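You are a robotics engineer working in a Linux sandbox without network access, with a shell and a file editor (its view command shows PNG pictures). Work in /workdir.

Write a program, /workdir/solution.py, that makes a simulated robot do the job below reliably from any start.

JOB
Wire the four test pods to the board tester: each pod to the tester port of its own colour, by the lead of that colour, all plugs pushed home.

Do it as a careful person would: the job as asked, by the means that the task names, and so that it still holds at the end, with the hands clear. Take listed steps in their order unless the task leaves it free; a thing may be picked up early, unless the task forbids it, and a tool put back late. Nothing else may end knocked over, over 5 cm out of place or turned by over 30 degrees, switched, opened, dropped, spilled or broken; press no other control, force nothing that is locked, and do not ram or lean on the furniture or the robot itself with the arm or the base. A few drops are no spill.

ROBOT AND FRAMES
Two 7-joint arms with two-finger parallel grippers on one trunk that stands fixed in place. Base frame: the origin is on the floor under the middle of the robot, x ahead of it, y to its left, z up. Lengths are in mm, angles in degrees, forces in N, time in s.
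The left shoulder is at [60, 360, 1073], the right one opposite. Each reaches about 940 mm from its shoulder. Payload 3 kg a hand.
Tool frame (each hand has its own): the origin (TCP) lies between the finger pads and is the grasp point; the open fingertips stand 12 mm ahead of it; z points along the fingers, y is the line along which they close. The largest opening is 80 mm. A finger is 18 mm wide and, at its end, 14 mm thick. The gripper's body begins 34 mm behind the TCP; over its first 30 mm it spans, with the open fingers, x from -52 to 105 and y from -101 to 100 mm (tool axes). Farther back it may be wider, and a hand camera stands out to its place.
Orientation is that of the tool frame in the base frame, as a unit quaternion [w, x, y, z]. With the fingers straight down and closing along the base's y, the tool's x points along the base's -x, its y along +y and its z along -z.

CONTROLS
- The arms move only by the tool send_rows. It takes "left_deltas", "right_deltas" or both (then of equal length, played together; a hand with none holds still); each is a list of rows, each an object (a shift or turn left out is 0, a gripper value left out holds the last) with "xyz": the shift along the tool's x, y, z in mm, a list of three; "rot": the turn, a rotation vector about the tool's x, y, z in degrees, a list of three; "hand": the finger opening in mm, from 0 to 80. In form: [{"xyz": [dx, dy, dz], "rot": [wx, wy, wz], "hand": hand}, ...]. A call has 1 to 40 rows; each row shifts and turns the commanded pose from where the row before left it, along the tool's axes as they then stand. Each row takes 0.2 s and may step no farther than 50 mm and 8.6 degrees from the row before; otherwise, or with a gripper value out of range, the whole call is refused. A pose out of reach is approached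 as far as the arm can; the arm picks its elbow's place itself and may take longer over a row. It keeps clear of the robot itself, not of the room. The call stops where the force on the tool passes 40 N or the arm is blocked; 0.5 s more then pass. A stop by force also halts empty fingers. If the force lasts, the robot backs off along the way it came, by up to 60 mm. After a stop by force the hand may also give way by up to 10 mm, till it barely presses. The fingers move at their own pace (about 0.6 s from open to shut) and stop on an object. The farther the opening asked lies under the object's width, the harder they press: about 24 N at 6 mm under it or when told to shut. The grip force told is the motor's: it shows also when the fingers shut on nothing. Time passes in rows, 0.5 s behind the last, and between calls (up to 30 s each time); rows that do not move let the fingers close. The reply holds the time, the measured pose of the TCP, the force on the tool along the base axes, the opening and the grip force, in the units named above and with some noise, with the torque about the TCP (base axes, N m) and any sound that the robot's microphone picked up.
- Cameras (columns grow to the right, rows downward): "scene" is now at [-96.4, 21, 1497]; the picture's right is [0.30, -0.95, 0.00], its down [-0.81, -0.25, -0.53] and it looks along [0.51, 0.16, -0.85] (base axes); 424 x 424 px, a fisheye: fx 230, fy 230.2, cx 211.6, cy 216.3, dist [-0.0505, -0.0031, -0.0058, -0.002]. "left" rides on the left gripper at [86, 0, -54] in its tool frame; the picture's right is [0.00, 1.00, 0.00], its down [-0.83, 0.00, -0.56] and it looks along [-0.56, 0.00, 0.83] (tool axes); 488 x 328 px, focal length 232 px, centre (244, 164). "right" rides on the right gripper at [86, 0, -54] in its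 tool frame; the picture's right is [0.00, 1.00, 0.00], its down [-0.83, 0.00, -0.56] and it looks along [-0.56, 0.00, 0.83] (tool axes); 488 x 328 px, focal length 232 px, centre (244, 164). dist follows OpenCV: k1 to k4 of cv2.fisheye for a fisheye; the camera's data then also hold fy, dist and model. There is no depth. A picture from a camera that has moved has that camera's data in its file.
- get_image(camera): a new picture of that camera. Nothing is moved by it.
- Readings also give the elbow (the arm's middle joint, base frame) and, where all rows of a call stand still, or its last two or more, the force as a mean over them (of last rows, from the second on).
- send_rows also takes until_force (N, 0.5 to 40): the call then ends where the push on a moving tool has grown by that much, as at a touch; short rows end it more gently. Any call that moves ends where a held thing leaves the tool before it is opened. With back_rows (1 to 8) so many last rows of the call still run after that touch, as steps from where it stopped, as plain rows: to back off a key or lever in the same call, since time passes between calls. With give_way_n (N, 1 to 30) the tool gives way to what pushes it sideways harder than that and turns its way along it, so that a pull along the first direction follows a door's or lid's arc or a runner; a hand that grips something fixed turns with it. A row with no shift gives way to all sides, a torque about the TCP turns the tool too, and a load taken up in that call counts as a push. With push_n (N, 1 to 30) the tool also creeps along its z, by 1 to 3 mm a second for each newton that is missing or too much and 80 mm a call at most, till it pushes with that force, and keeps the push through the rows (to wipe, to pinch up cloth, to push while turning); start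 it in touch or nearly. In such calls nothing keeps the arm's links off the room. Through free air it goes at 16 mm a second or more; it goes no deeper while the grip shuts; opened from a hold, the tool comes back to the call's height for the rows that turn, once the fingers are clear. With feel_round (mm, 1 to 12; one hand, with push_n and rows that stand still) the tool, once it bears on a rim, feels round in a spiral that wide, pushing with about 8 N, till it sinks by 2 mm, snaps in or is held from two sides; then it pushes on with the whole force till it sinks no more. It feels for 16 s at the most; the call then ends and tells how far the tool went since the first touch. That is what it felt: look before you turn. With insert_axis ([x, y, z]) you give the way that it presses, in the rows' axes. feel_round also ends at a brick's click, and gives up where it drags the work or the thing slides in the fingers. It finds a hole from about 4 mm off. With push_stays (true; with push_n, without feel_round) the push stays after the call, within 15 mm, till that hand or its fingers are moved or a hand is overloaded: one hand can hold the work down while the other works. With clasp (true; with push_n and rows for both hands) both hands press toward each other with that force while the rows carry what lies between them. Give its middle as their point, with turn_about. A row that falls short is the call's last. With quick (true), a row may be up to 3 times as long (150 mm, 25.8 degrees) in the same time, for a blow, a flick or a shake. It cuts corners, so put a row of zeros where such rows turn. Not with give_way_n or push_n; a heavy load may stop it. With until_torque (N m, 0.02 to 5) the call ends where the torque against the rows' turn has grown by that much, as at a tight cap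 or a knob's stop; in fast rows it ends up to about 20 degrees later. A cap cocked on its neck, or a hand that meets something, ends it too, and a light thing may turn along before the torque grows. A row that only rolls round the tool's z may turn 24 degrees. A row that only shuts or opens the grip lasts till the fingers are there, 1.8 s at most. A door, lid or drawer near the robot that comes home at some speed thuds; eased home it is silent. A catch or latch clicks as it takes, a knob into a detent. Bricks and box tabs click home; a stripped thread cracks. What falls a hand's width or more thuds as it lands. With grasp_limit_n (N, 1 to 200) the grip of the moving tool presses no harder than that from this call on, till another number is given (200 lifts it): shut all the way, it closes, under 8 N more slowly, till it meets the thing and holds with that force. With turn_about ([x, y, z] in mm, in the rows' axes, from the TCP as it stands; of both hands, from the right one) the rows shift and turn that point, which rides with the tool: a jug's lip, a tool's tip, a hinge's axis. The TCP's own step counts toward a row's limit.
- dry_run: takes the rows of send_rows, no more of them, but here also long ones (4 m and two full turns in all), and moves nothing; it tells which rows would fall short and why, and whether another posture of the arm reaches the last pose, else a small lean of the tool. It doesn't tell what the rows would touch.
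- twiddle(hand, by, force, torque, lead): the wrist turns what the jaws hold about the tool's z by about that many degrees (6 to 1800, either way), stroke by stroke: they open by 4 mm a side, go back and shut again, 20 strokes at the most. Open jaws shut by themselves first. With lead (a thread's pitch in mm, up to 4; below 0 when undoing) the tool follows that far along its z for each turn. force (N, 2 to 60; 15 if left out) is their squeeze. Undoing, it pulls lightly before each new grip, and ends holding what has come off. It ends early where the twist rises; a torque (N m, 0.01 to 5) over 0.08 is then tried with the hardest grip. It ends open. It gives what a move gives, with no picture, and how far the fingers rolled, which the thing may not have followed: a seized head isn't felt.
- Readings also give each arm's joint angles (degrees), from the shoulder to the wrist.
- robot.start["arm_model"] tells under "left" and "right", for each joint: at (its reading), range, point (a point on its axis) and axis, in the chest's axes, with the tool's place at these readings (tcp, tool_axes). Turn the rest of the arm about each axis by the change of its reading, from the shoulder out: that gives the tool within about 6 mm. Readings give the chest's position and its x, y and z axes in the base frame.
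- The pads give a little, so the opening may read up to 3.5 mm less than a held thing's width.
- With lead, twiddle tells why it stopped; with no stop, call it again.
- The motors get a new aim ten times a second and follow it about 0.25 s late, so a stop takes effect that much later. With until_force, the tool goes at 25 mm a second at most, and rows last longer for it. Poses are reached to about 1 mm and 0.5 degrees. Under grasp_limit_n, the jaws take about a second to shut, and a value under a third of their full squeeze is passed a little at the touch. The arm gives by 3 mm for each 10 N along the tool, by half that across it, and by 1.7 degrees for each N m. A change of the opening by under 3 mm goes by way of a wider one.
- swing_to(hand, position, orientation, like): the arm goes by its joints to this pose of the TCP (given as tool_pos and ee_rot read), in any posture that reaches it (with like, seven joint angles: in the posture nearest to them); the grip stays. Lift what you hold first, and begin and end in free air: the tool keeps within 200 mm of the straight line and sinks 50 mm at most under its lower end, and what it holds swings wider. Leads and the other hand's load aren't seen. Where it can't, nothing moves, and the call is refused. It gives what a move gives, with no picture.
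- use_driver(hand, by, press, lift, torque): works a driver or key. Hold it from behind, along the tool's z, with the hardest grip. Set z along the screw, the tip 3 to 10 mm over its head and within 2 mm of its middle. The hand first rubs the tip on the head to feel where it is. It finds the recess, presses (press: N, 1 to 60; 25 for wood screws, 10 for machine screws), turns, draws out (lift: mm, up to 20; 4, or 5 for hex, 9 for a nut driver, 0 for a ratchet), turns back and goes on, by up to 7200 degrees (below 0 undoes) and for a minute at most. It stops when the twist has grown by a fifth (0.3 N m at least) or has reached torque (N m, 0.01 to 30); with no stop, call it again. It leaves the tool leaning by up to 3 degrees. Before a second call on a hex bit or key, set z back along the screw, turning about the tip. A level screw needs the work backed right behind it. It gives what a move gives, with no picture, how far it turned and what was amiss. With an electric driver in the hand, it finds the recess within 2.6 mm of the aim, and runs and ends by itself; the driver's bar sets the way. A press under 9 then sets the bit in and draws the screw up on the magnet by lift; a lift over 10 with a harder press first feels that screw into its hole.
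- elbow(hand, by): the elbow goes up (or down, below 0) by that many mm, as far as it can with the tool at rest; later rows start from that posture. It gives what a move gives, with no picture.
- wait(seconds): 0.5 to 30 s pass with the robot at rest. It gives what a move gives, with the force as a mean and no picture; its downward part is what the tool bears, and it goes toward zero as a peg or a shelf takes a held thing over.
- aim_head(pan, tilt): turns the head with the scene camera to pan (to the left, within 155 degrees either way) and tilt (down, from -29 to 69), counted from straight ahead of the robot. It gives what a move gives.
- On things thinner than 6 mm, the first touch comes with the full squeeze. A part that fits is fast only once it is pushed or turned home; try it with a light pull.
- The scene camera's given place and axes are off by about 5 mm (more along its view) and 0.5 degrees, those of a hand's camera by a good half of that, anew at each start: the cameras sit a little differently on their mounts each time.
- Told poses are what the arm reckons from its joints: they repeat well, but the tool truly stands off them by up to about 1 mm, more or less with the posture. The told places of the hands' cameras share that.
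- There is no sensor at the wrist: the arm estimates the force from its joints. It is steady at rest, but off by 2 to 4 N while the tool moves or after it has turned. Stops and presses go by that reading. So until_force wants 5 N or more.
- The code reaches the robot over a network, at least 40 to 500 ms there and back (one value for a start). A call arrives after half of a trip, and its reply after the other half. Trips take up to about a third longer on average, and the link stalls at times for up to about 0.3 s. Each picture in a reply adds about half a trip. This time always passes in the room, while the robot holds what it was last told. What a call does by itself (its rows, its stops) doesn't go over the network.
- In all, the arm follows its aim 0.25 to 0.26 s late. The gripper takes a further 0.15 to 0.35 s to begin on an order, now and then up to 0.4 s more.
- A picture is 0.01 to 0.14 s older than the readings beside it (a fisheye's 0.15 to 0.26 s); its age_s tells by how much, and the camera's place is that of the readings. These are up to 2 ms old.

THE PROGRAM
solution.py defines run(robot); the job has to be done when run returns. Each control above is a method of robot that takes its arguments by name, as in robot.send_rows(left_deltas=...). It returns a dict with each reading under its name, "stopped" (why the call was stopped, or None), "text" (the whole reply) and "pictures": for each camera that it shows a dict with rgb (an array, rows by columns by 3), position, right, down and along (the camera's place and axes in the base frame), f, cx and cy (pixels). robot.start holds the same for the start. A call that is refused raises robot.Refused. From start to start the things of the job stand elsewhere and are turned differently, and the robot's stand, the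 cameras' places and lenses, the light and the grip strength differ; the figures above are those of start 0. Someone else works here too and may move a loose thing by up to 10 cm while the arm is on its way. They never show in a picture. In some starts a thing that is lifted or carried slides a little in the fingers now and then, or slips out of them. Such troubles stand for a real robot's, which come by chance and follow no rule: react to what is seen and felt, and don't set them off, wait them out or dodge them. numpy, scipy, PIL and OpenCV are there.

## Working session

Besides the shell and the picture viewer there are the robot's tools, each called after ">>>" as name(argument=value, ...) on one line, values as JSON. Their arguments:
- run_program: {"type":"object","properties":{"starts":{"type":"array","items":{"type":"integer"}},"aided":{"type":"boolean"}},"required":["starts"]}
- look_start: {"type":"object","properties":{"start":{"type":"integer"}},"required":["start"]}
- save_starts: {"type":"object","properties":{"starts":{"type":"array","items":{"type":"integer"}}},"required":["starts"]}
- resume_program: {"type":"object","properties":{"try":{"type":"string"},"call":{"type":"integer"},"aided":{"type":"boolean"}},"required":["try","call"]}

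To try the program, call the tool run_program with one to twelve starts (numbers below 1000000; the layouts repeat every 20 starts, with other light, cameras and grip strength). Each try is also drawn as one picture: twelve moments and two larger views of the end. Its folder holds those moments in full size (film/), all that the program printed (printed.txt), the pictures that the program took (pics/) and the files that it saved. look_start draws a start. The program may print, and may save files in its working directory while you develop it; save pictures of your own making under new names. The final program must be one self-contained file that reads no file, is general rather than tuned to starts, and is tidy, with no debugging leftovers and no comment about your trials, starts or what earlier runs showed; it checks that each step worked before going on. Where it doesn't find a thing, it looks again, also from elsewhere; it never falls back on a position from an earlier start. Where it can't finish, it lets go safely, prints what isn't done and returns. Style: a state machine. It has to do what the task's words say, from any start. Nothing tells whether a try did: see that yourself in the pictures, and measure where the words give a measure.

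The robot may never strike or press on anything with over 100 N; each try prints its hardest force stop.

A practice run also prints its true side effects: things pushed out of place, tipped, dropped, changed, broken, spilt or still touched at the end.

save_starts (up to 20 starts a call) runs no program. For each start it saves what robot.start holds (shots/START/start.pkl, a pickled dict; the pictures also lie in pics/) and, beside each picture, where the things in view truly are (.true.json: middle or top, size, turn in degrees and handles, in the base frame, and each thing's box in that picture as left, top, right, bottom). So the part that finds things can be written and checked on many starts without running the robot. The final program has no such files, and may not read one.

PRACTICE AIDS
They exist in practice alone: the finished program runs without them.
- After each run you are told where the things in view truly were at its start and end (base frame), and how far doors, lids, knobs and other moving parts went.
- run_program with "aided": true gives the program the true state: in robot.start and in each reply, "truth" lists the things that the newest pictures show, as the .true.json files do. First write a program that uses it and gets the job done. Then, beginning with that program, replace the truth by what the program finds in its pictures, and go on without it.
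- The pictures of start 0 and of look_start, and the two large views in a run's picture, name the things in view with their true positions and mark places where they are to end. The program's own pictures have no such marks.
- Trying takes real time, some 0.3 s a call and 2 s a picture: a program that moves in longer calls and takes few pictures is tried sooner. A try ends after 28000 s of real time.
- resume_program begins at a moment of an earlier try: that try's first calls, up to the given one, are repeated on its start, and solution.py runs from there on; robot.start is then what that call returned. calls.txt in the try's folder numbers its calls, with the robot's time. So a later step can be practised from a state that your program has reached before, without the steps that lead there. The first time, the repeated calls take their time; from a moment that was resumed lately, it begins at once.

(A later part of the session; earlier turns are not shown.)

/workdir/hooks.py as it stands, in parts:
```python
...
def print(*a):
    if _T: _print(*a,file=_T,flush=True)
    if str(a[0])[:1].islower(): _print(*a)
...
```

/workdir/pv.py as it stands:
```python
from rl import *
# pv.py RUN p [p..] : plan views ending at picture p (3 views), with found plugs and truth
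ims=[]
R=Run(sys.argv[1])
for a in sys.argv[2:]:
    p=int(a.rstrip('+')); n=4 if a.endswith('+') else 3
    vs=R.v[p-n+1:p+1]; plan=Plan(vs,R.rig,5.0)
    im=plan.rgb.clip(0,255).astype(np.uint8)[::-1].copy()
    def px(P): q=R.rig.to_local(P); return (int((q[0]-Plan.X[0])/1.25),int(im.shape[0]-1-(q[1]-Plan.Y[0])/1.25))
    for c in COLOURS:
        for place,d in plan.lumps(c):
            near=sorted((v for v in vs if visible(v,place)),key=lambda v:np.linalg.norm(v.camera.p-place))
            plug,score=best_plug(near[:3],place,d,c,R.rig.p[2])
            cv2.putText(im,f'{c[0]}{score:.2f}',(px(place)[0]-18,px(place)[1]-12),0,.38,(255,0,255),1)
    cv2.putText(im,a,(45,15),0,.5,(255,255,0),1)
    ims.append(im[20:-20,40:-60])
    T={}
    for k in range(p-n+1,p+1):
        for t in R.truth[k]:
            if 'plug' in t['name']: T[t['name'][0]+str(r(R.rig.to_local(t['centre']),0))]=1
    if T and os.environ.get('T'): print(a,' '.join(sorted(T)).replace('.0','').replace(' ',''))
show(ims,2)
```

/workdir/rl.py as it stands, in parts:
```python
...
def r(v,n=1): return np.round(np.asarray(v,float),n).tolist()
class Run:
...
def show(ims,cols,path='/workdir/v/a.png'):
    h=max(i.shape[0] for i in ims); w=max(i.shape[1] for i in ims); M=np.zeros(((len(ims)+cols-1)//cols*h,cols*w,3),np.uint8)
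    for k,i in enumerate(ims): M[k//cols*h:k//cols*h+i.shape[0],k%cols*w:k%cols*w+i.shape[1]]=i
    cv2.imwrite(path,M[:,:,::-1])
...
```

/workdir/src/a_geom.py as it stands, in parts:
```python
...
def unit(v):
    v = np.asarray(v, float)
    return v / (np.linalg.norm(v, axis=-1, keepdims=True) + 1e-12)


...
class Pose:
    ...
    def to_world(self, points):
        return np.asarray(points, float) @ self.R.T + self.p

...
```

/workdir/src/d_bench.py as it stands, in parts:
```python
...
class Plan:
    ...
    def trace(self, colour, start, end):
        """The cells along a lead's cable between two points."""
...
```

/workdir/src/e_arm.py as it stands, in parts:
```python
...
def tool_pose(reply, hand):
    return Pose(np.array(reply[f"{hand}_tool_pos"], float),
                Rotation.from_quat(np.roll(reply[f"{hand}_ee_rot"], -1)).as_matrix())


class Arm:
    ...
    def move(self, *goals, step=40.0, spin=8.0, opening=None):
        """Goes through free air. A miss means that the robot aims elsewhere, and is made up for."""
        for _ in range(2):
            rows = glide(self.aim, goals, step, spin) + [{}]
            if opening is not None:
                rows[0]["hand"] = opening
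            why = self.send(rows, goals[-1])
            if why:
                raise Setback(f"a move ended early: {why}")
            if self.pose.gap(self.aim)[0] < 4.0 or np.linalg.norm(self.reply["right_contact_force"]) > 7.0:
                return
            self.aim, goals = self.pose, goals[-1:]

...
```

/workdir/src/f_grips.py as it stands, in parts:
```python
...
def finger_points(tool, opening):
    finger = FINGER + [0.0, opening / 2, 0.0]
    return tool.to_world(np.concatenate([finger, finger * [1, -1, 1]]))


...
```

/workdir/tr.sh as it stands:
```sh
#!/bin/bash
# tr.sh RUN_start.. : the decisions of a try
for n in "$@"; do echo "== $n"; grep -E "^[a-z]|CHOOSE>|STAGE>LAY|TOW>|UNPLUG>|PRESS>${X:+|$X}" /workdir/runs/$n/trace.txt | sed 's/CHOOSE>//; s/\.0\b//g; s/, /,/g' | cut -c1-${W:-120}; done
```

```bash
cd /workdir; X='held|RECOVER>|RELEASE>' W=135 ./tr.sh 048_start250
```

```text
== 048_start250
GRIP #28 p13 t40 blue None [106.8,-73.9,5.4] [96,-4,0] (30,0) prep
GRIP #45 p17 t65 blue 2 [-177.5,-82.5,4] [-90,-1,-2] (30,0) 
   held p19 [0.56] tcp in plug [-5.9,0.2,11.1] lean 49.9 w 16.3 
   held p20 [0.67] tcp in plug [-6,0,11.8] lean 49.9 w 16.3 
   held p21 [0.71] tcp in plug [-6,-0,12.3] lean 49.8 w 16.3 
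RELEASE>CHOOSE #67 p21 t106 
GRIP #74 p24 t112 blue 6 [196.7,-56.8,4.9] [66,-2,0] (30,0) 
   held p26 [0.45] tcp in plug [-6.5,0,12.3] lean 50.3 w 16.1 
   held p27 [0.63] tcp in plug [-6.7,-0.1,12.6] lean 49.7 w 16.1 
   held p28 [0.57] tcp in plug [-6.4,-0.1,12.6] lean 49.1 w 16.1 
RELEASE>CHOOSE #96 p28 t150 
GRIP #103 p31 t157 yellow None [258.5,-104.8,5.1] [85,-3,2] (30,0) towprep
   #110 [] at [256.5,-104.5,130] off [143.3,290,-0] F [-0,-2,0] w 0  stopped in row 1 (right hand): the held thing left the tool; the c
tow: the yellow plug has slipped
TOW>RECOVER #110 p32 t170 
RECOVER>CHOOSE #112 p32 t173 
GRIP #119 p35 t180 yellow None [274.6,-108.2,5.2] [84,-2,3] (30,0) towprep
TOW>STAGE #126 p36 t197 
GRIP #138 p39 t213 yellow None [-7.3,-136,5.4] [-172,-3,-0] (30,0) prep
GRIP #157 p43 t245 yellow 1 [260.5,-55.9,5.4] [101,-2,4] (30,0) 
   held p45 [0.33] tcp in plug [-5.3,0,8.4] lean 49.7 w 16.6 
   held p46 [0.47] tcp in plug [-5,-0,7.2] lean 49.8 w 16.6 
   held p47 [0.48] tcp in plug [-4.9,0,6.6] lean 49.9 w 16.6 
RELEASE>CHOOSE #179 p47 t297 
PUSH #186 p50 t303 yellow 5 [27.4,-158.6,7.8] [49,0,90]  
GRIP #200 p54 t324 yellow 5 [-0.2,-155.2,7.7] [32,-0,90] (30,30) 
STAGE>LAY_FLAT #209 p55 t338 yellow None [-4,-168,5.5] [62,0,0] (30,0) 
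GRIP #227 p59 t361 yellow 5 [-2,-174.5,7.4] [36,-0,89] (30,0) 
STAGE>LAY_FLAT #236 p60 t374 yellow None [-16,-184,5.5] [37,0,0] (30,0) 
GRIP #254 p64 t396 yellow 5 [-13.2,-182.7,7.9] [32,-0,89] (30,0) 
STAGE>LAY_FLAT #262 p65 t408 yellow None [-16,-184,5.5] [32,0,0] (30,0) 
GRIP #280 p69 t431 yellow 5 [-25,-188.4,7.4] [28,-1,10] (30,0) 
STAGE>LAY_FLAT #289 p70 t444 yellow None [-16,-176,5.5] [28,0,0] (30,0) 
GRIP #299 p74 t454 yellow 5 [-8.3,-174.1,7.6] [25,-1,89] (30,0) 
STAGE>LAY_FLAT #307 p75 t466 yellow None [-11.5,-171,5.5] [26,0,0] (30,0) 
GRIP #327 p79 t490 yellow 5 [-10.6,-171.6,7.8] [23,-1,89] (30,0) 
STAGE>LAY_FLAT #336 p80 t503 yellow None [-28,-184,5.5] [24,0,0] (30,0) 
GRIP #355 p84 t526 yellow 5 [-35.8,-185.6,7.8] [17,-1,90] (30,0) 
STAGE>LAY_FLAT #364 p85 t538 yellow None [-16,-184,5.5] [18,0,0] (30,0) 
GRIP #382 p89 t560 yellow 5 [1.4,-175.9,7.6] [27,-0,89] (30,0) 
STAGE>LAY_FLAT #391 p90 t573 yellow None [-16,-184,5.5] [28,0,0] (30,0) 
GRIP #409 p94 t594 red None [-137.7,-131.4,4.5] [-91,-1,-0] (30,0) prep
GRIP #428 p98 t621 red 3 [142.7,-139.3,5.4] [83,-3,4] (30,0) 
   held p100 [0.57] tcp in plug [-7,-0.2,10] lean 49.6 w 16.3 
   held p101 [0.62] tcp in plug [-6.7,-0.1,10] lean 49.5 w 16.3 
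   held p102 [0.59] tcp in plug [-6.8,-0.1,10.1] lean 49.6 w 16.3 
RELEASE>CHOOSE #450 p102 t657 
GRIP #457 p105 t664 red 0 [-194.6,-130.3,4.3] [-54,-2,-1] (30,0) 
   held p107 [0.67] tcp in plug [-4.8,-0,11] lean 50.1 w 16.3 
   held p108 [0.67] tcp in plug [-4.8,-0,11] lean 50.5 w 16.3 
   held p109 [0.7] tcp in plug [-4.7,-0.1,10.9] lean 50.5 w 16.3 
RELEASE>CHOOSE #478 p109 t698 
GRIP #485 p112 t705 white None [38,-143.2,5] [88,1,-0] (30,0) prep
GRIP #504 p116 t730 white 4 [-193.5,-175.1,4.3] [-82,-1,2] (50,0) 
   held p118 [0.54] tcp in plug [-4.9,-0,10.2] lean 50.9 w 16.3 
   held p119 [0.49] tcp in plug [-5,0,10] lean 51.1 w 16.3 
   held p120 [0.54] tcp in plug [-4.9,0.1,9.9] lean 51.1 w 16.3 
RELEASE>CHOOSE #520 p120 t760 
GRIP #527 p123 t767 white 7 [126.6,-173,4.8] [41,-0,1] (30,0) 
   held p125 [0.48] tcp in plug [-7.3,-0.1,11] lean 50.1 w 16.3 
   held p126 [0.54] tcp in plug [-7.4,0.1,10.6] lean 49.7 w 16.3 
   held p127 [0.59] tcp in plug [-7.2,0.1,10.3] lean 49.2 w 16.3 
RELEASE>CHOOSE #548 p127 t799 
CHECK #548 p127 t799 
PRESS>CHOOSE #573 p132 t826 
CHECK #573 p132 t826 
not done: the yellow port of the tester has no plug
```

```bash
cd /workdir && X='RECOVER>|INSERT>|STAGE>' W=135 ./tr.sh 048_start258
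```

```text
== 048_start258
GRIP #26 p12 t43 blue None [118.6,-43.8,5.2] [92,-3,1] (15,0) prep
STAGE>CHOOSE #36 p13 t63 
GRIP #43 p16 t70 blue 2 [-208.7,-48.2,5.4] [-104,-0,-1] (30,0) 
STAGE>TILT #51 p17 t87 blue 2 [-220,-152,5.5] [-74,0,0] (30,0) 
INSERT>RELEASE #62 p20 t109 
GRIP #72 p23 t122 blue 6 [113.7,-146.4,5.4] [42,-2,-2] (30,0) 
STAGE>TILT #80 p24 t137 blue 6 [104,-152,5.5] [27,0,0] (30,0) 
INSERT>RELEASE #91 p27 t157 
GRIP #101 p30 t170 yellow 5 [178.9,-87.9,4.3] [91,-2,1] (0,0) 
STAGE>CHOOSE #111 p31 t190 
GRIP #118 p34 t199 yellow 5 [115.5,-152.4,4.7] [91,-3,-1] (50,0) 
INSERT>RELEASE #131 p38 t228 
GRIP #141 p41 t240 yellow 1 [-175.2,-83.9,4.8] [-61,-2,-3] (30,0) 
STAGE>TILT #149 p42 t255 yellow 1 [-100,-152,5.5] [-61,0,0] (30,0) 
INSERT>RELEASE #160 p45 t275 
GRIP #170 p48 t288 red 3 [160.9,-126.2,4.8] [89,-3,-0] (30,0) 
STAGE>TILT #178 p49 t304 red 3 [152,-136,5.5] [73,0,0] (30,0) 
INSERT>RELEASE #189 p52 t325 
GRIP #199 p55 t338 red 0 [-185.8,-123.4,5.4] [-33,-1,-2] (30,0) 
STAGE>TILT #207 p56 t351 red 0 [-220,-160,5.5] [-48,0,0] (30,0) 
tilt: the red plug has slipped
RECOVER>CHOOSE #212 p56 t358 
GRIP #219 p59 t366 red 0 [-219.3,-146,5.3] [-36,-1,-3] (30,0) 
STAGE>TILT #227 p60 t380 red 0 [-196,-160,5.5] [-50,0,0] (30,0) 
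INSERT>INSERT #239 p63 t411 
insert: the red plug has slipped
INSERT>RECOVER #240 p64 t411 
RECOVER>CHOOSE #244 p64 t418 
UNPLUG #258 p71 t436 
UNPLUG>TOW #264 p71 t450 
TOW>STAGE #266 p71 t454 
STAGE>CHOOSE #273 p71 t469 
GRIP #280 p74 t477 red None [-139.7,-63.6,5] [-171,-2,2] (30,0) prep
STAGE>CHOOSE #292 p75 t504 
GRIP #299 p78 t512 red 0 [77.5,-170.4,6.5] [114,-4,-1] (30,0) 
STAGE>TILT #307 p79 t530 red 0 [296,-120,5.5] [99,0,0] (30,0) 
INSERT>RELEASE #318 p82 t559 
GRIP #328 p85 t572 red 3 [12.6,-95.1,8.7] [62,-2,90] (30,180) 
STAGE>LAY_FLAT #337 p86 t589 red None [8,-136,5.5] [61,0,0] (30,180) 
GRIP #355 p90 t617 red 3 [2.7,-140.9,7.9] [39,-1,90] (30,0) 
STAGE>LAY_FLAT #364 p91 t632 red None [-16,-136,5.5] [39,0,0] (30,0) 
choose: no red plug can be had just now
RECOVER #391 p99 t670 
RECOVER>CHOOSE #393 p99 t674 
GRIP #400 p102 t681 white 4 [-136.9,-179,5] [-89,-1,2] (50,0) 
INSERT>RELEASE #413 p106 t709 
GRIP #423 p109 t722 white 7 [201.5,-161.7,5.1] [35,-1,2] (30,0) 
STAGE>TILT #431 p110 t736 white 7 [199.7,-159.2,5.5] [50,0,0] (30,0) 
INSERT>RELEASE #442 p113 t756 
GRIP #452 p116 t769 red 3 [-18.3,-66.5,5.3] [8,-1,-2] (0,0) 
STAGE>CHOOSE #462 p117 t785 
GRIP #469 p120 t792 red 3 [-25.6,-141.8,5.2] [-6,-1,-2] (30,0) 
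STAGE>TILT #477 p121 t806 red 3 [8,-152,5.5] [54,0,0] (30,0) 
INSERT>RELEASE #488 p124 t827 
CHECK #491 p124 t832 
a red plug has come out
a blue plug has come out
UNPLUG #517 p136 t863 
UNPLUG>TOW #523 p136 t876 
TOW>STAGE #525 p136 t882 
STAGE>CHOOSE #532 p136 t895 
GRIP #539 p139 t903 blue None [92.3,-104.2,7.6] [-142,-2,-5] (30,0) prep
STAGE>LAY_FLAT #548 p140 t921 blue None [-52,-128,5.5] [-82,0,0] (30,0) prep
GRIP #568 p144 t950 blue 6 [241.1,-176.3,5.7] [43,-2,-9] (50,0) 
INSERT>RELEASE #581 p148 t975 
GRIP #591 p151 t988 blue 2 [-57.8,-125,6.4] [-22,-5,-3] (15,0) 
STAGE>CHOOSE #603 p152 t1006 
GRIP #610 p155 t1013 blue 2 [-42.3,-135,6] [-17,-5,-2] (30,0) 
STAGE>TILT #618 p156 t1026 blue 2 [-16,-160,5.5] [-47,0,0] (30,0) 
INSERT>RELEASE #629 p159 t1046 
GRIP #639 p162 t1059 red 0 [-210.4,-113.3,8.1] [-8,-1,89] (30,0) 
STAGE>LAY_FLAT #648 p163 t1073 red None [-184,-144,5.5] [-22,0,0] (30,0) 
CHECK #653 p164 t1079 
PRESS>CHOOSE #676 p169 t1112 
CHECK #676 p169 t1112 
not done: the red pod has no plug
```

```bash
cd /workdir && cat > t1.py <<'E'
from rl import *
R=Run('048_start250')
ims=[]
for k in (50,54,55,56,59,60,61,64,65,66,69,70,71,74,75):
    im=R.v[k].rgb.clip(0,255).astype(np.uint8).copy()
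    cv2.putText(im,str(k),(5,20),0,.7,(255,0,255),2); ims.append(cv2.resize(im,None,fx=.75,fy=.75,interpolation=cv2.INTER_AREA))
show(ims,4)
E
python t1.py; sed -n '/^PUSH>/,/#327/p' runs/048_start250/trace.txt | grep -v loose | cut -c1-130 | head -60
```

```text
PUSH>CHOOSE #193 p51 t317 
CHOOSE>GRIP #200 p54 t324 yellow 5 [-0.2, -155.2, 7.7] [32.0, -0.0, 90.0] (30, 30) 
   watch p55 [0.68] [-1.0, -154.9, 7.0] [32.0, -1.0, 90.0] 
   #204 ['until_force'] at [-2.4, -153.6, 19.2] off [0.8, 0.9, 0.4] F [-0.0, -3.0, 1.0] w 37.0  
GRIP>STAGE #205 p55 t334 
   #208 ['until_force'] at [-5.5, -167.5, 19.5] off [1.3, 1.0, 0.9] F [-1.0, -0.0, 0.0] w 10.3  
STAGE>LAY_FLAT #209 p55 t338 yellow None [-4.0, -168.0, 5.5] [62.0, 0.0, 0.0] (30, 0.0) 
   watch p56 [0.18, 0.12, 0.18, 0.71] [-2.5, -169.8, 7.2] [48.0, -5.0, 91.0] 
LAY_FLAT>CHOOSE #220 p56 t354 
CHOOSE>GRIP #227 p59 t361 yellow 5 [-2.0, -174.5, 7.4] [36.0, -0.0, 89.0] (30, 0) 
   watch p60 [0.78] [-2.5, -174.7, 8.9] [37.0, -3.0, 90.0] 
   #231 ['until_force'] at [-3.7, -173.0, 18.8] off [1.1, 0.6, 0.7] F [1.0, 0.0, 1.0] w 25.3  
GRIP>STAGE #232 p60 t370 
   #235 ['until_force'] at [-17.3, -182.2, 19.4] off [1.2, 1.0, 1.3] F [-1.0, -0.0, 1.0] w 10.3  
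STAGE>LAY_FLAT #236 p60 t374 yellow None [-16.0, -184.0, 5.5] [37.0, 0.0, 0.0] (30, 0.0) 
   watch p61 [0.18, 0.21, 0.22, 0.77] [-16.6, -183.2, 9.2] [34.0, 12.0, 90.0] 
LAY_FLAT>CHOOSE #247 p61 t390 
CHOOSE>GRIP #254 p64 t396 yellow 5 [-13.2, -182.7, 7.9] [32.0, -0.0, 89.0] (30, 0) 
   watch p65 [0.76] [-13.1, -183.1, 9.4] [32.0, -2.0, 89.0] 
   #258 ['until_force'] at [-14.6, -182.3, 19.2] off [1.5, -0.4, 1.6] F [0.0, -0.0, -2.0] w 25.3  
GRIP>STAGE #259 p65 t406 
   #261 ['until_force'] at [-16.8, -181.9, 18.9] off [1.7, 0.0, 1.6] F [2.0, 0.0, 3.0] w 10.3  
STAGE>LAY_FLAT #262 p65 t408 yellow None [-16.0, -184.0, 5.5] [32.0, 0.0, 0.0] (30, 0.0) 
   watch p66 [0.2, 0.24, 0.2, 0.78] [-17.1, -182.2, 10.5] [32.0, 3.0, 90.0] 
LAY_FLAT>CHOOSE #273 p66 t424 
CHOOSE>GRIP #280 p69 t431 yellow 5 [-25.0, -188.4, 7.4] [28.0, -1.0, 10.0] (30.0, 0.0) 
   watch p70 [0.71] [-25.1, -188.1, 8.5] [28.0, -1.0, 16.0] 
   #284 ['until_force'] at [-26.9, -185.8, 19.0] off [1.5, -0.4, 1.3] F [-0.0, -0.0, 0.0] w 25.3  
GRIP>STAGE #285 p70 t440 
   #288 ['until_force'] at [-17.2, -174.4, 19.4] off [1.7, -0.6, 1.9] F [-0.0, 1.0, 0.0] w 18.9  
STAGE>LAY_FLAT #289 p70 t444 yellow None [-16.0, -176.0, 5.5] [28.0, 0.0, 0.0] (30.0, 0.0) 
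   watch p71 [0.39, 0.24, 0.34, 0.01] [-11.0, -173.8, 5.9] [21.0, -2.0, 3.0] 
LAY_FLAT>CHOOSE #292 p71 t447 
CHOOSE>GRIP #299 p74 t454 yellow 5 [-8.3, -174.1, 7.6] [25.0, -1.0, 89.0] (30, 0) 
   watch p75 [0.79] [-9.1, -173.5, 8.5] [26.0, 2.0, 91.0] 
   #303 ['until_force'] at [-9.1, -171.5, 19.4] off [2.4, -0.5, 2.0] F [1.0, -0.0, -2.0] w 24.8  
GRIP>STAGE #304 p75 t463 
   #306 ['until_force'] at [-12.5, -169.4, 19.2] off [2.3, -0.8, 2.1] F [1.0, -0.0, 0.0] w 10.3  
STAGE>LAY_FLAT #307 p75 t466 yellow None [-11.5, -171.0, 5.5] [26.0, 0.0, 0.0] (30, 0.0) 
   watch p76 [0.15, 0.17, 0.16, 0.74] [-12.1, -170.9, 10.3] [26.0, 6.0, 91.0] 
LAY_FLAT>CHOOSE #320 p76 t483 
CHOOSE>GRIP #327 p79 t490 yellow 5 [-10.6, -171.6, 7.8] [23.0, -1.0, 89.0] (30, 0) 
```

View /workdir/v/a.png

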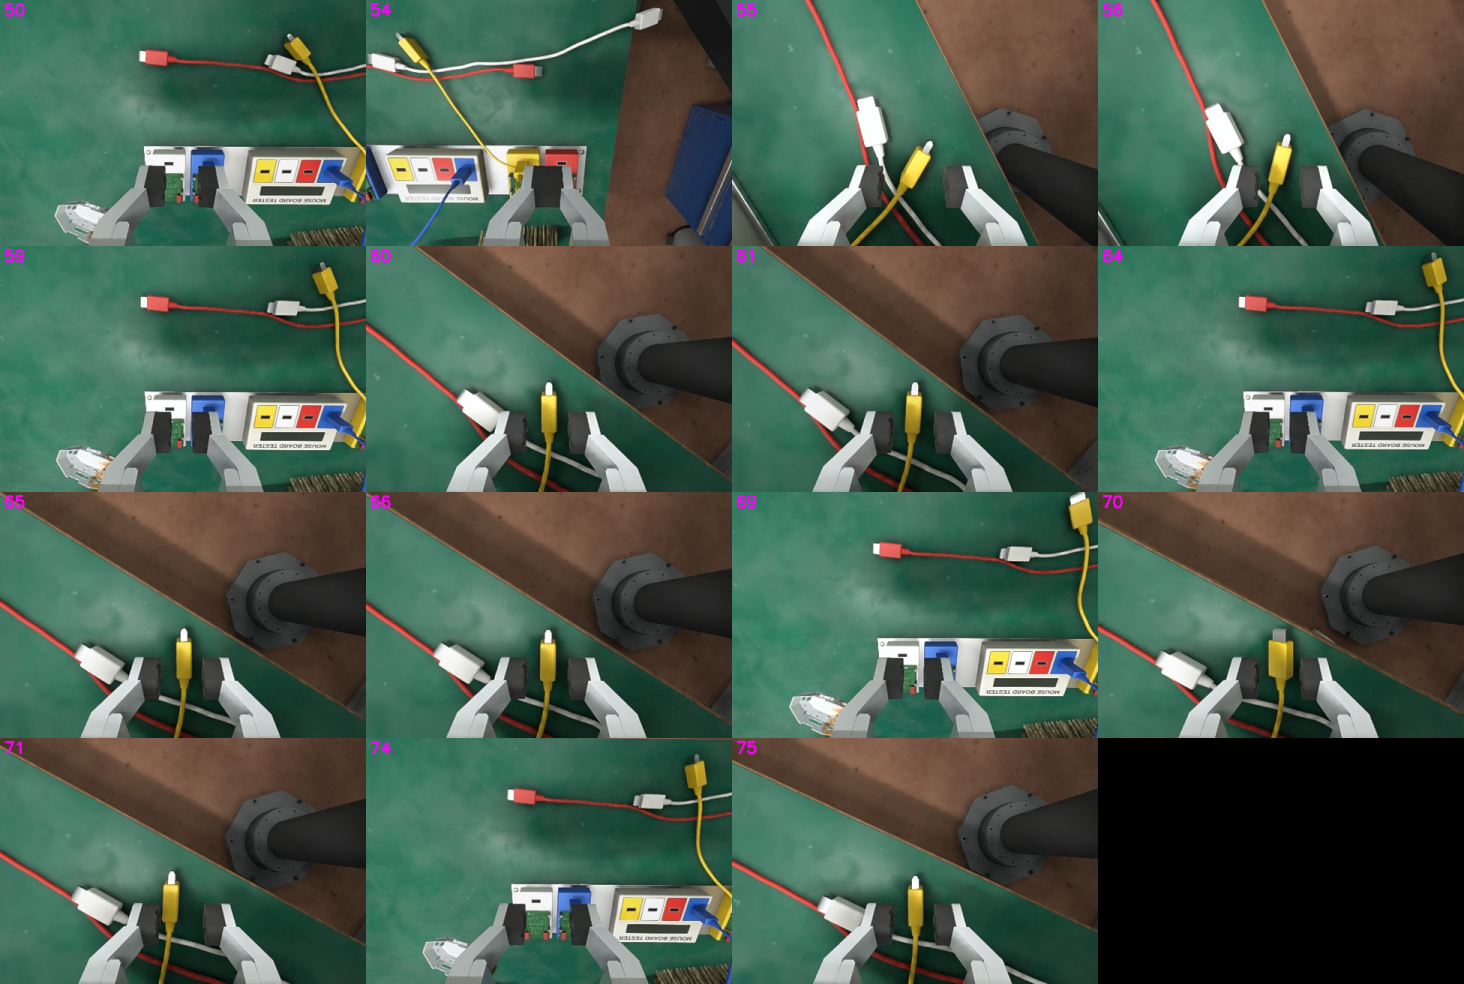

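```bash
cd /workdir && cat > t1.py <<'E'
from rl import *
import re
for d in sorted(glob.glob('runs/04[4-8]_*')):
    name=d.split('/')[1]; T=open(d+'/trace.txt').read()
    ms=list(re.finditer(r'STAGE>LAY_FLAT #(\d+).*\n\s+watch p\d+ \[.*?\] (\[.*?\]) (\[.*?\]).*\nLAY_FLAT>CHOOSE #(\d+).*\n(?:CHOOSE>\w+ #\d+ p\d+ t\d+ (.*))?',T))
    if not ms: continue
    R=Run(name)
    for m in ms:
        a,b=int(m[1]),int(m[4]); P=np.array(eval(m[2])); out=[]; last=None
        if b-a<6: continue
        Ps=[tool_pose(R.log[i-1][2],'right') for i in range(a+4,b)]; way=unit((Ps[-1].p-Ps[0].p)*[1,1,0])
        for i,Q in zip(range(a+4,b),Ps):
            o=R.log[i-1][2]
            out.append('%.0f/%.1f/%.0f'%((Q.p-R.rig.to_world(P))@way,finger_points(Q,0)[:,2].min()-R.rig.p[2],o['right_contact_force'][2]))
        print(name[2:],m[2].replace(' ',''),m[3].replace('.0','').replace(' ',''),'way',r(way@R.rig.R)[:2],' '.join(out[:7]),'->',(m[5] or '').replace('.0','').replace(', ',',')[:48])
E
python t1.py
```

```text
8_start250 [-2.5,-169.8,7.2] [48,-5,91] way [-0.7, -0.8] -7/23.6/-0 -7/16.7/5 -3/17.2/6 5/15.3/3 15/10.5/4 19/10.7/3 20/17.7/-1 -> yellow 5 [-2,-174.5,7.4] [36,-0,89] (30,0) 
8_start250 [-16.6,-183.2,9.2] [34,12,90] way [0.8, 0.6] -5/24.2/0 -5/16.6/4 1/16.8/2 7/14.8/2 18/10.6/2 21/10.5/3 22/18.5/-1 -> yellow 5 [-13.2,-182.7,7.9] [32,-0,89] (30,0) 
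8_start250 [-17.1,-182.2,10.5] [32,3,90] way [-0.8, -0.5] -8/24.0/0 -8/16.8/4 -2/17.6/4 5/15.7/3 16/11.0/5 18/10.6/4 19/18.5/1 -> yellow 5 [-25,-188.4,7.4] [28,-1,10] (30,0) 
8_start250 [-12.1,-170.9,10.3] [26,6,91] way [0.9, -0.4] -4/24.9/-0 -4/16.7/1 0/17.0/-1 4/17.0/4 13/18.6/22 13/10.8/3 14/19.4/0 -> yellow 5 [-10.6,-171.6,7.8] [23,-1,89] (30,0) 
8_start250 [-29.0,-182.7,8.5] [24,3,90] way [-1.0, -0.3] -8/25.5/1 -8/17.3/2 -2/17.2/1 4/16.9/4 5/15.8/12 11/16.0/24 16/17.3/27 -> yellow 5 [-35.8,-185.6,7.8] [17,-1,90] (30,0) 
8_start250 [-16.7,-184.3,9.1] [20,9,91] way [0.9, 0.4] -8/22.3/0 -7/16.5/9 -2/17.5/9 7/14.6/6 15/7.5/0 19/7.7/-0 19/15.9/-1 -> yellow 5 [1.4,-175.9,7.6] [27,-0,89] (30,0) 
8_start250 [-15.4,-185.8,9.7] [27,-4,90] way [-0.9, -0.5] -5/22.1/-2 -5/16.2/7 0/16.5/4 8/13.2/-0 15/10.7/5 19/10.6/5 22/16.6/-2 -> red None [-137.7,-131.4,4.5] [-91,-1,-0] (30,0) 
8_start258 [6.1,-137.3,7.6] [51,-2,89] way [-0.7, -0.8] -8/22.5/-1 -8/16.5/5 -2/17.1/4 6/14.7/4 16/10.6/5 18/10.6/4 19/17.4/-1 -> red 3 [2.7,-140.9,7.9] [39,-1,90] (30,0) 
8_start258 [-16.7,-136.3,11.3] [39,-1,91] way [0.5, -0.9] -1/23.4/-2 -1/16.4/4 -2/17.2/4 -4/14.5/2 -5/8.0/-0 -6/8.2/-1 -6/17.3/-1 -> 
8_start258 [-52.3,-128.2,8.4] [-82,-1,38] way [0.1, -1.0] -8/22.2/-0 -8/17.1/6 -2/14.7/-0 5/13.6/-2 14/10.5/2 18/10.6/3 19/17.1/-3 -> blue 6 [241.1,-176.3,5.7] [43,-2,-9] (50,0) 
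```

```bash
cd /workdir && sed -n '/RELEASE>CHOOSE #96/,/#186/p' runs/048_start250/trace.txt | cut -c1-200 | grep -v "held\|watch"; python pv.py 048_start250 31 39 43 50
```

```text
RELEASE>CHOOSE #96 p28 t150 
CHOOSE>GRIP #103 p31 t157 yellow None [258.5, -104.8, 5.1] [85.0, -3.0, 2.0] (30, 0) towprep
   loose {'red': [[-137.0, -133.0], [203.0, -148.0]], 'yellow': [[-74.0, -34.0], [258.0, -105.0]], 'white': [[-173.0, -177.0], [169.0, -187.0]]} []
   #107 ['until_force'] at [256.2, -104.9, 18.9] off [1.0, 0.2, -1.1] F [-2.0, -2.0, -0.0] w 25.1  
GRIP>TOW #108 p32 t168 
tow: the yellow plug has slipped
TOW>RECOVER #110 p32 t170 
RECOVER>CHOOSE #112 p32 t173 
CHOOSE>GRIP #119 p35 t180 yellow None [274.6, -108.2, 5.2] [84.0, -2.0, 3.0] (30, 0) towprep
   loose {'red': [[-137.0, -133.0], [203.0, -148.0]], 'yellow': [[-60.0, -38.0], [275.0, -108.0]], 'white': [[-173.0, -177.0], [169.0, -187.0]]} []
   #123 ['until_force'] at [272.1, -108.2, 18.6] off [-0.0, 0.1, -1.0] F [-0.0, -0.0, -0.0] w 25.1  
GRIP>TOW #124 p36 t191 
TOW>STAGE #126 p36 t197 
   #129 ['until_force'] at [257.8, -167.7, 19.5] off [0.4, -0.3, -0.9] F [1.0, -2.0, 4.0] w 16.1  
STAGE>CHOOSE #131 p36 t206 
CHOOSE>GRIP #138 p39 t213 yellow None [-7.3, -136.0, 5.4] [-172.0, -3.0, -0.0] (30, 0) prep
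   loose {'red': [[-137.0, -134.0], [204.0, -148.0]], 'yellow': [[-7.0, -136.0], [264.0, -168.0]], 'white': [[-173.0, -177.0], [169.0, -187.0]]} ['y>r', 'y>w']
   #142 ['until_force'] at [-7.6, -139.2, 18.9] off [0.3, -0.9, -1.9] F [-1.0, -0.0, 0.0] w 25.1  
GRIP>STAGE #143 p40 t226 
   #146 ['until_force'] at [258.2, -56.8, 18.8] off [0.5, -1.0, -2.0] F [-0.0, 0.0, -0.0] w 16.1  
STAGE>CHOOSE #150 p40 t237 
CHOOSE>GRIP #157 p43 t245 yellow 1 [260.5, -55.9, 5.4] [101.0, -2.0, 4.0] (30.0, 0.0) 
   loose {'red': [[-137.0, -134.0], [204.0, -148.0]], 'yellow': [[260.0, -56.0], [266.0, -171.0]], 'white': [[-173.0, -177.0], [169.0, -187.0]]} ['y>r', 'y>w']
   #161 ['until_force'] at [258.4, -56.0, 18.7] off [0.4, -0.3, -2.0] F [1.0, 0.0, -1.0] w 25.3  
GRIP>STAGE #162 p44 t255 
   #165 ['until_force'] at [-5.8, -177.3, 21.2] off [1.0, -1.3, -0.1] F [0.0, -3.0, 6.0] w 16.1  
STAGE>TILT #165 p44 t265 yellow 1 [-4.0, -176.0, 5.5] [101.0, 0.0, 0.0] (30.0, 0.0) 
TILT>CARRY #168 p44 t270 
   aside -1.11
CARRY>INSERT #172 p46 t279 
   #175 ['until_force'] at [-133.6, -6.6, 51.2] off [-0.2, -0.5, 4.9] F [1.0, 0.0, 1.0] w 16.6  stopped in row 3 TOUCH
   #176 ['push_n', 'feel_round', 'insert_axis'] at [-132.1, -2.1, 40.8] off  F [0.0, 1.0, 2.0] w 16.6 snap stopped in row 2 (right hand): sank
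INSERT>RELEASE #176 p47 t292 
RELEASE>CHOOSE #179 p47 t297 
CHOOSE>PUSH #186 p50 t303 yellow 5 [27.4, -158.6, 7.8] [49.0, 0.0, 90.0]  
```

View /workdir/v/a.png

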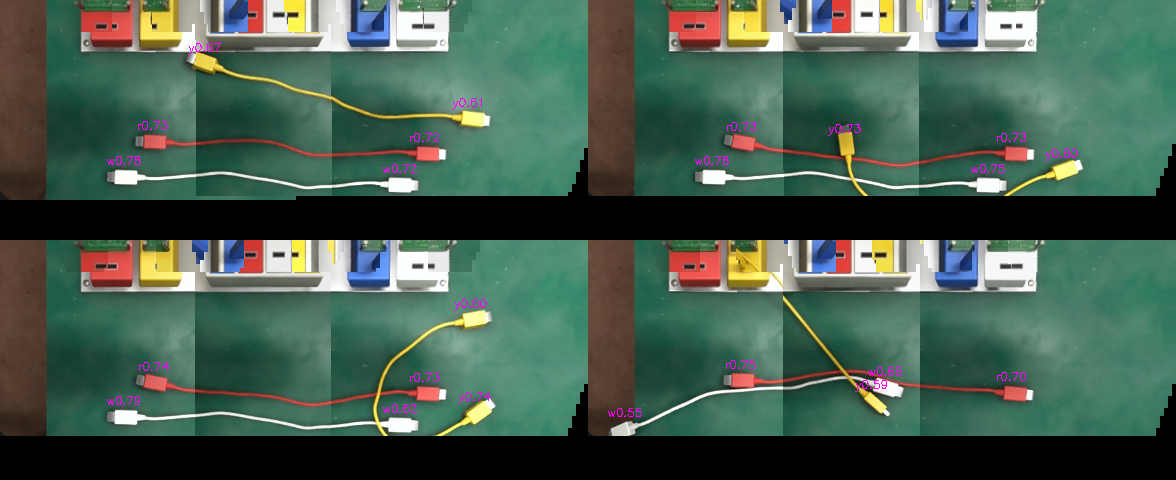

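```bash
cd /workdir && sed -n '/^CHOOSE>GRIP #199/,/^CHOOSE>GRIP #328/p' runs/048_start258/trace.txt | cut -c1-170 | sed 's/, /,/g; s/\.0\b//g'; python pv.py 048_start258 67 74 78 85 90 94 116 132
```

```text
CHOOSE>GRIP #199 p55 t338 red 0 [-185.8,-123.4,5.4] [-33,-1,-2] (30,0) 
   loose {'red': [[-186,-123]],'white': [[-136,-179],[206,-171]]} []
   watch p56 [0.81] [-186.1,-123.5,5.4] [-33,0,-1] 
   #203 ['until_force'] at [-185,-121.4,18.4] off [0.2,0.2,-0.2] F [1,0,0] w 25  
GRIP>STAGE #204 p56 t348 
   #207 ['until_force'] at [-218.1,-158.6,28.1] off [0.9,-0.1,9.5] F [-1,-0,-1] w 0  stopped in row 1 (right hand): the held thing left the tool; the comman
STAGE>TILT #207 p56 t351 red 0 [-220,-160,5.5] [-48,0,0] (30,0) 
tilt: the red plug has slipped
TILT>RECOVER #207 p56 t351 
RECOVER>CHOOSE #212 p56 t358 
CHOOSE>GRIP #219 p59 t366 red 0 [-219.3,-146,5.3] [-36,-1,-3] (30,0) 
   loose {'red': [[-219,-146]],'white': [[-136,-179],[206,-171]]} []
   watch p60 [0.81] [-219.2,-146.3,5.8] [-35,1,-0] 
   #223 ['until_force'] at [-217.4,-145,19.6] off [0.9,-0.8,0.3] F [-1,0,1] w 25  
GRIP>STAGE #224 p60 t376 
   #227 ['until_force'] at [-194.4,-158.7,19.7] off [0.3,-0,0.9] F [-0,-1,5] w 16  
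STAGE>TILT #227 p60 t380 red 0 [-196,-160,5.5] [-50,0,0] (30,0) 
TILT>CARRY #230 p60 t385 
   held p61 [0.63] tcp in plug [-5.4,0.4,12] lean 49.5 w 16 
   held p62 [0.69] tcp in plug [-5.3,0.3,12.6] lean 49.6 w 16 
   aside 0.24
CARRY>INSERT #234 p62 t394 
   held p63 [0.68] tcp in plug [-5.3,0.2,13.3] lean 49.5 w 16 
   #237 ['until_force'] at [-189.1,-13.2,45.8] off [-0.2,-0.7,-0.5] F [-1,-1,-0] w 0  stopped in row 3 (right hand): the held thing left the tool; the comma
   #238 ['push_n','feel_round','insert_axis'] at [-190.4,-14.8,36.9] off  F [2,-0,3] w 13.8  stopped in row 2 (right hand): the force on the tool passed its l
INSERT>INSERT #239 p63 t411 
   held p64 [0.12] tcp in plug [-12.7,-0.8,13.3] lean 49.5 w 0 
insert: the red plug has slipped
INSERT>RECOVER #240 p64 t411 
RECOVER>CHOOSE #244 p64 t418 
CHOOSE>UNPLUG #258 p71 t436 
   #260 ['until_force'] at [-15.7,-3.6,49] off [-0.2,-2.4,2.2] F [-0,-9,2] w 19  
UNPLUG>TOW #264 p71 t450 
   #266 [] at [-26,-299.9,131.3] off [5,88.2,1.3] F [-1,1,-2] w 16.2  right hand out of reach,approached as far as the arm can
TOW>STAGE #266 p71 t454 
   #269 ['until_force'] at [63.5,-149.5,17.2] off [0.4,-0.4,0.1] F [-0,-1,2] w 16  
STAGE>CHOOSE #273 p71 t469 
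CHOOSE>GRIP #280 p74 t477 red None [-139.7,-63.6,5] [-171,-2,2] (30,0) prep
   loose {'red': [[-140,-64],[73,-155]],'white': [[-137,-179],[204,-171]]} ['r>w','r>w']
   watch p75 [0.72] [-139.6,-64.1,5.5] [-171,-4,-0] 
   #284 ['until_force'] at [-140.1,-65.5,18.7] off [-0.5,0.5,-1.3] F [1,-1,0] w 25  
GRIP>STAGE #285 p75 t491 
   #288 ['until_force'] at [138.4,-143.3,19.1] off [-0.1,0.3,-0.3] F [1,0,3] w 16  
STAGE>CHOOSE #292 p75 t504 
CHOOSE>GRIP #299 p78 t512 red 0 [77.5,-170.4,6.5] [114,-4,-1] (30,0) 
   loose {'red': [[77,-170],[139,-145]],'white': [[-137,-179],[204,-171]]} ['r>w','r>w']
   watch p79 [0.75] [77.3,-170.6,6.5] [114,-7,-2] 
   #303 ['until_force'] at [75.6,-171.8,18.8] off [0.2,-0.1,-0.5] F [-0,-1,-0] w 25  
GRIP>STAGE #304 p79 t524 
   #307 ['until_force'] at [293.1,-120.7,19] off [-0.4,-0.3,-0.9] F [1,-2,0] w 16.2  
STAGE>TILT #307 p79 t530 red 0 [296,-120,5.5] [99,0,0] (30,0) 
TILT>CARRY #310 p79 t536 
   held p80 [0.42] tcp in plug [-7.7,0.2,11] lean 50.1 w 16.2 
   held p81 [0.65] tcp in plug [-7.8,0.3,11.1] lean 49.5 w 16.2 
   aside 0.12
CARRY>INSERT #314 p81 t546 
   held p82 [0.62] tcp in plug [-7.7,0.3,11.2] lean 49.2 w 16.2 
   #317 ['until_force'] at [-189.7,-11,51.9] off [-0.4,0.7,1.4] F [0,1,5] w 16.2  
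   #318 ['push_n','feel_round','insert_axis'] at [-189.2,-6.8,43] off  F [-0,-0,-1] w 16.2 snap stopped in row 2 (right hand): sank
INSERT>RELEASE #318 p82 t559 
RELEASE>CHOOSE #321 p82 t564 
CHOOSE>GRIP #328 p85 t572 red 3 [12.6,-95.1,8.7] [62,-2,90] (30,180) 
```

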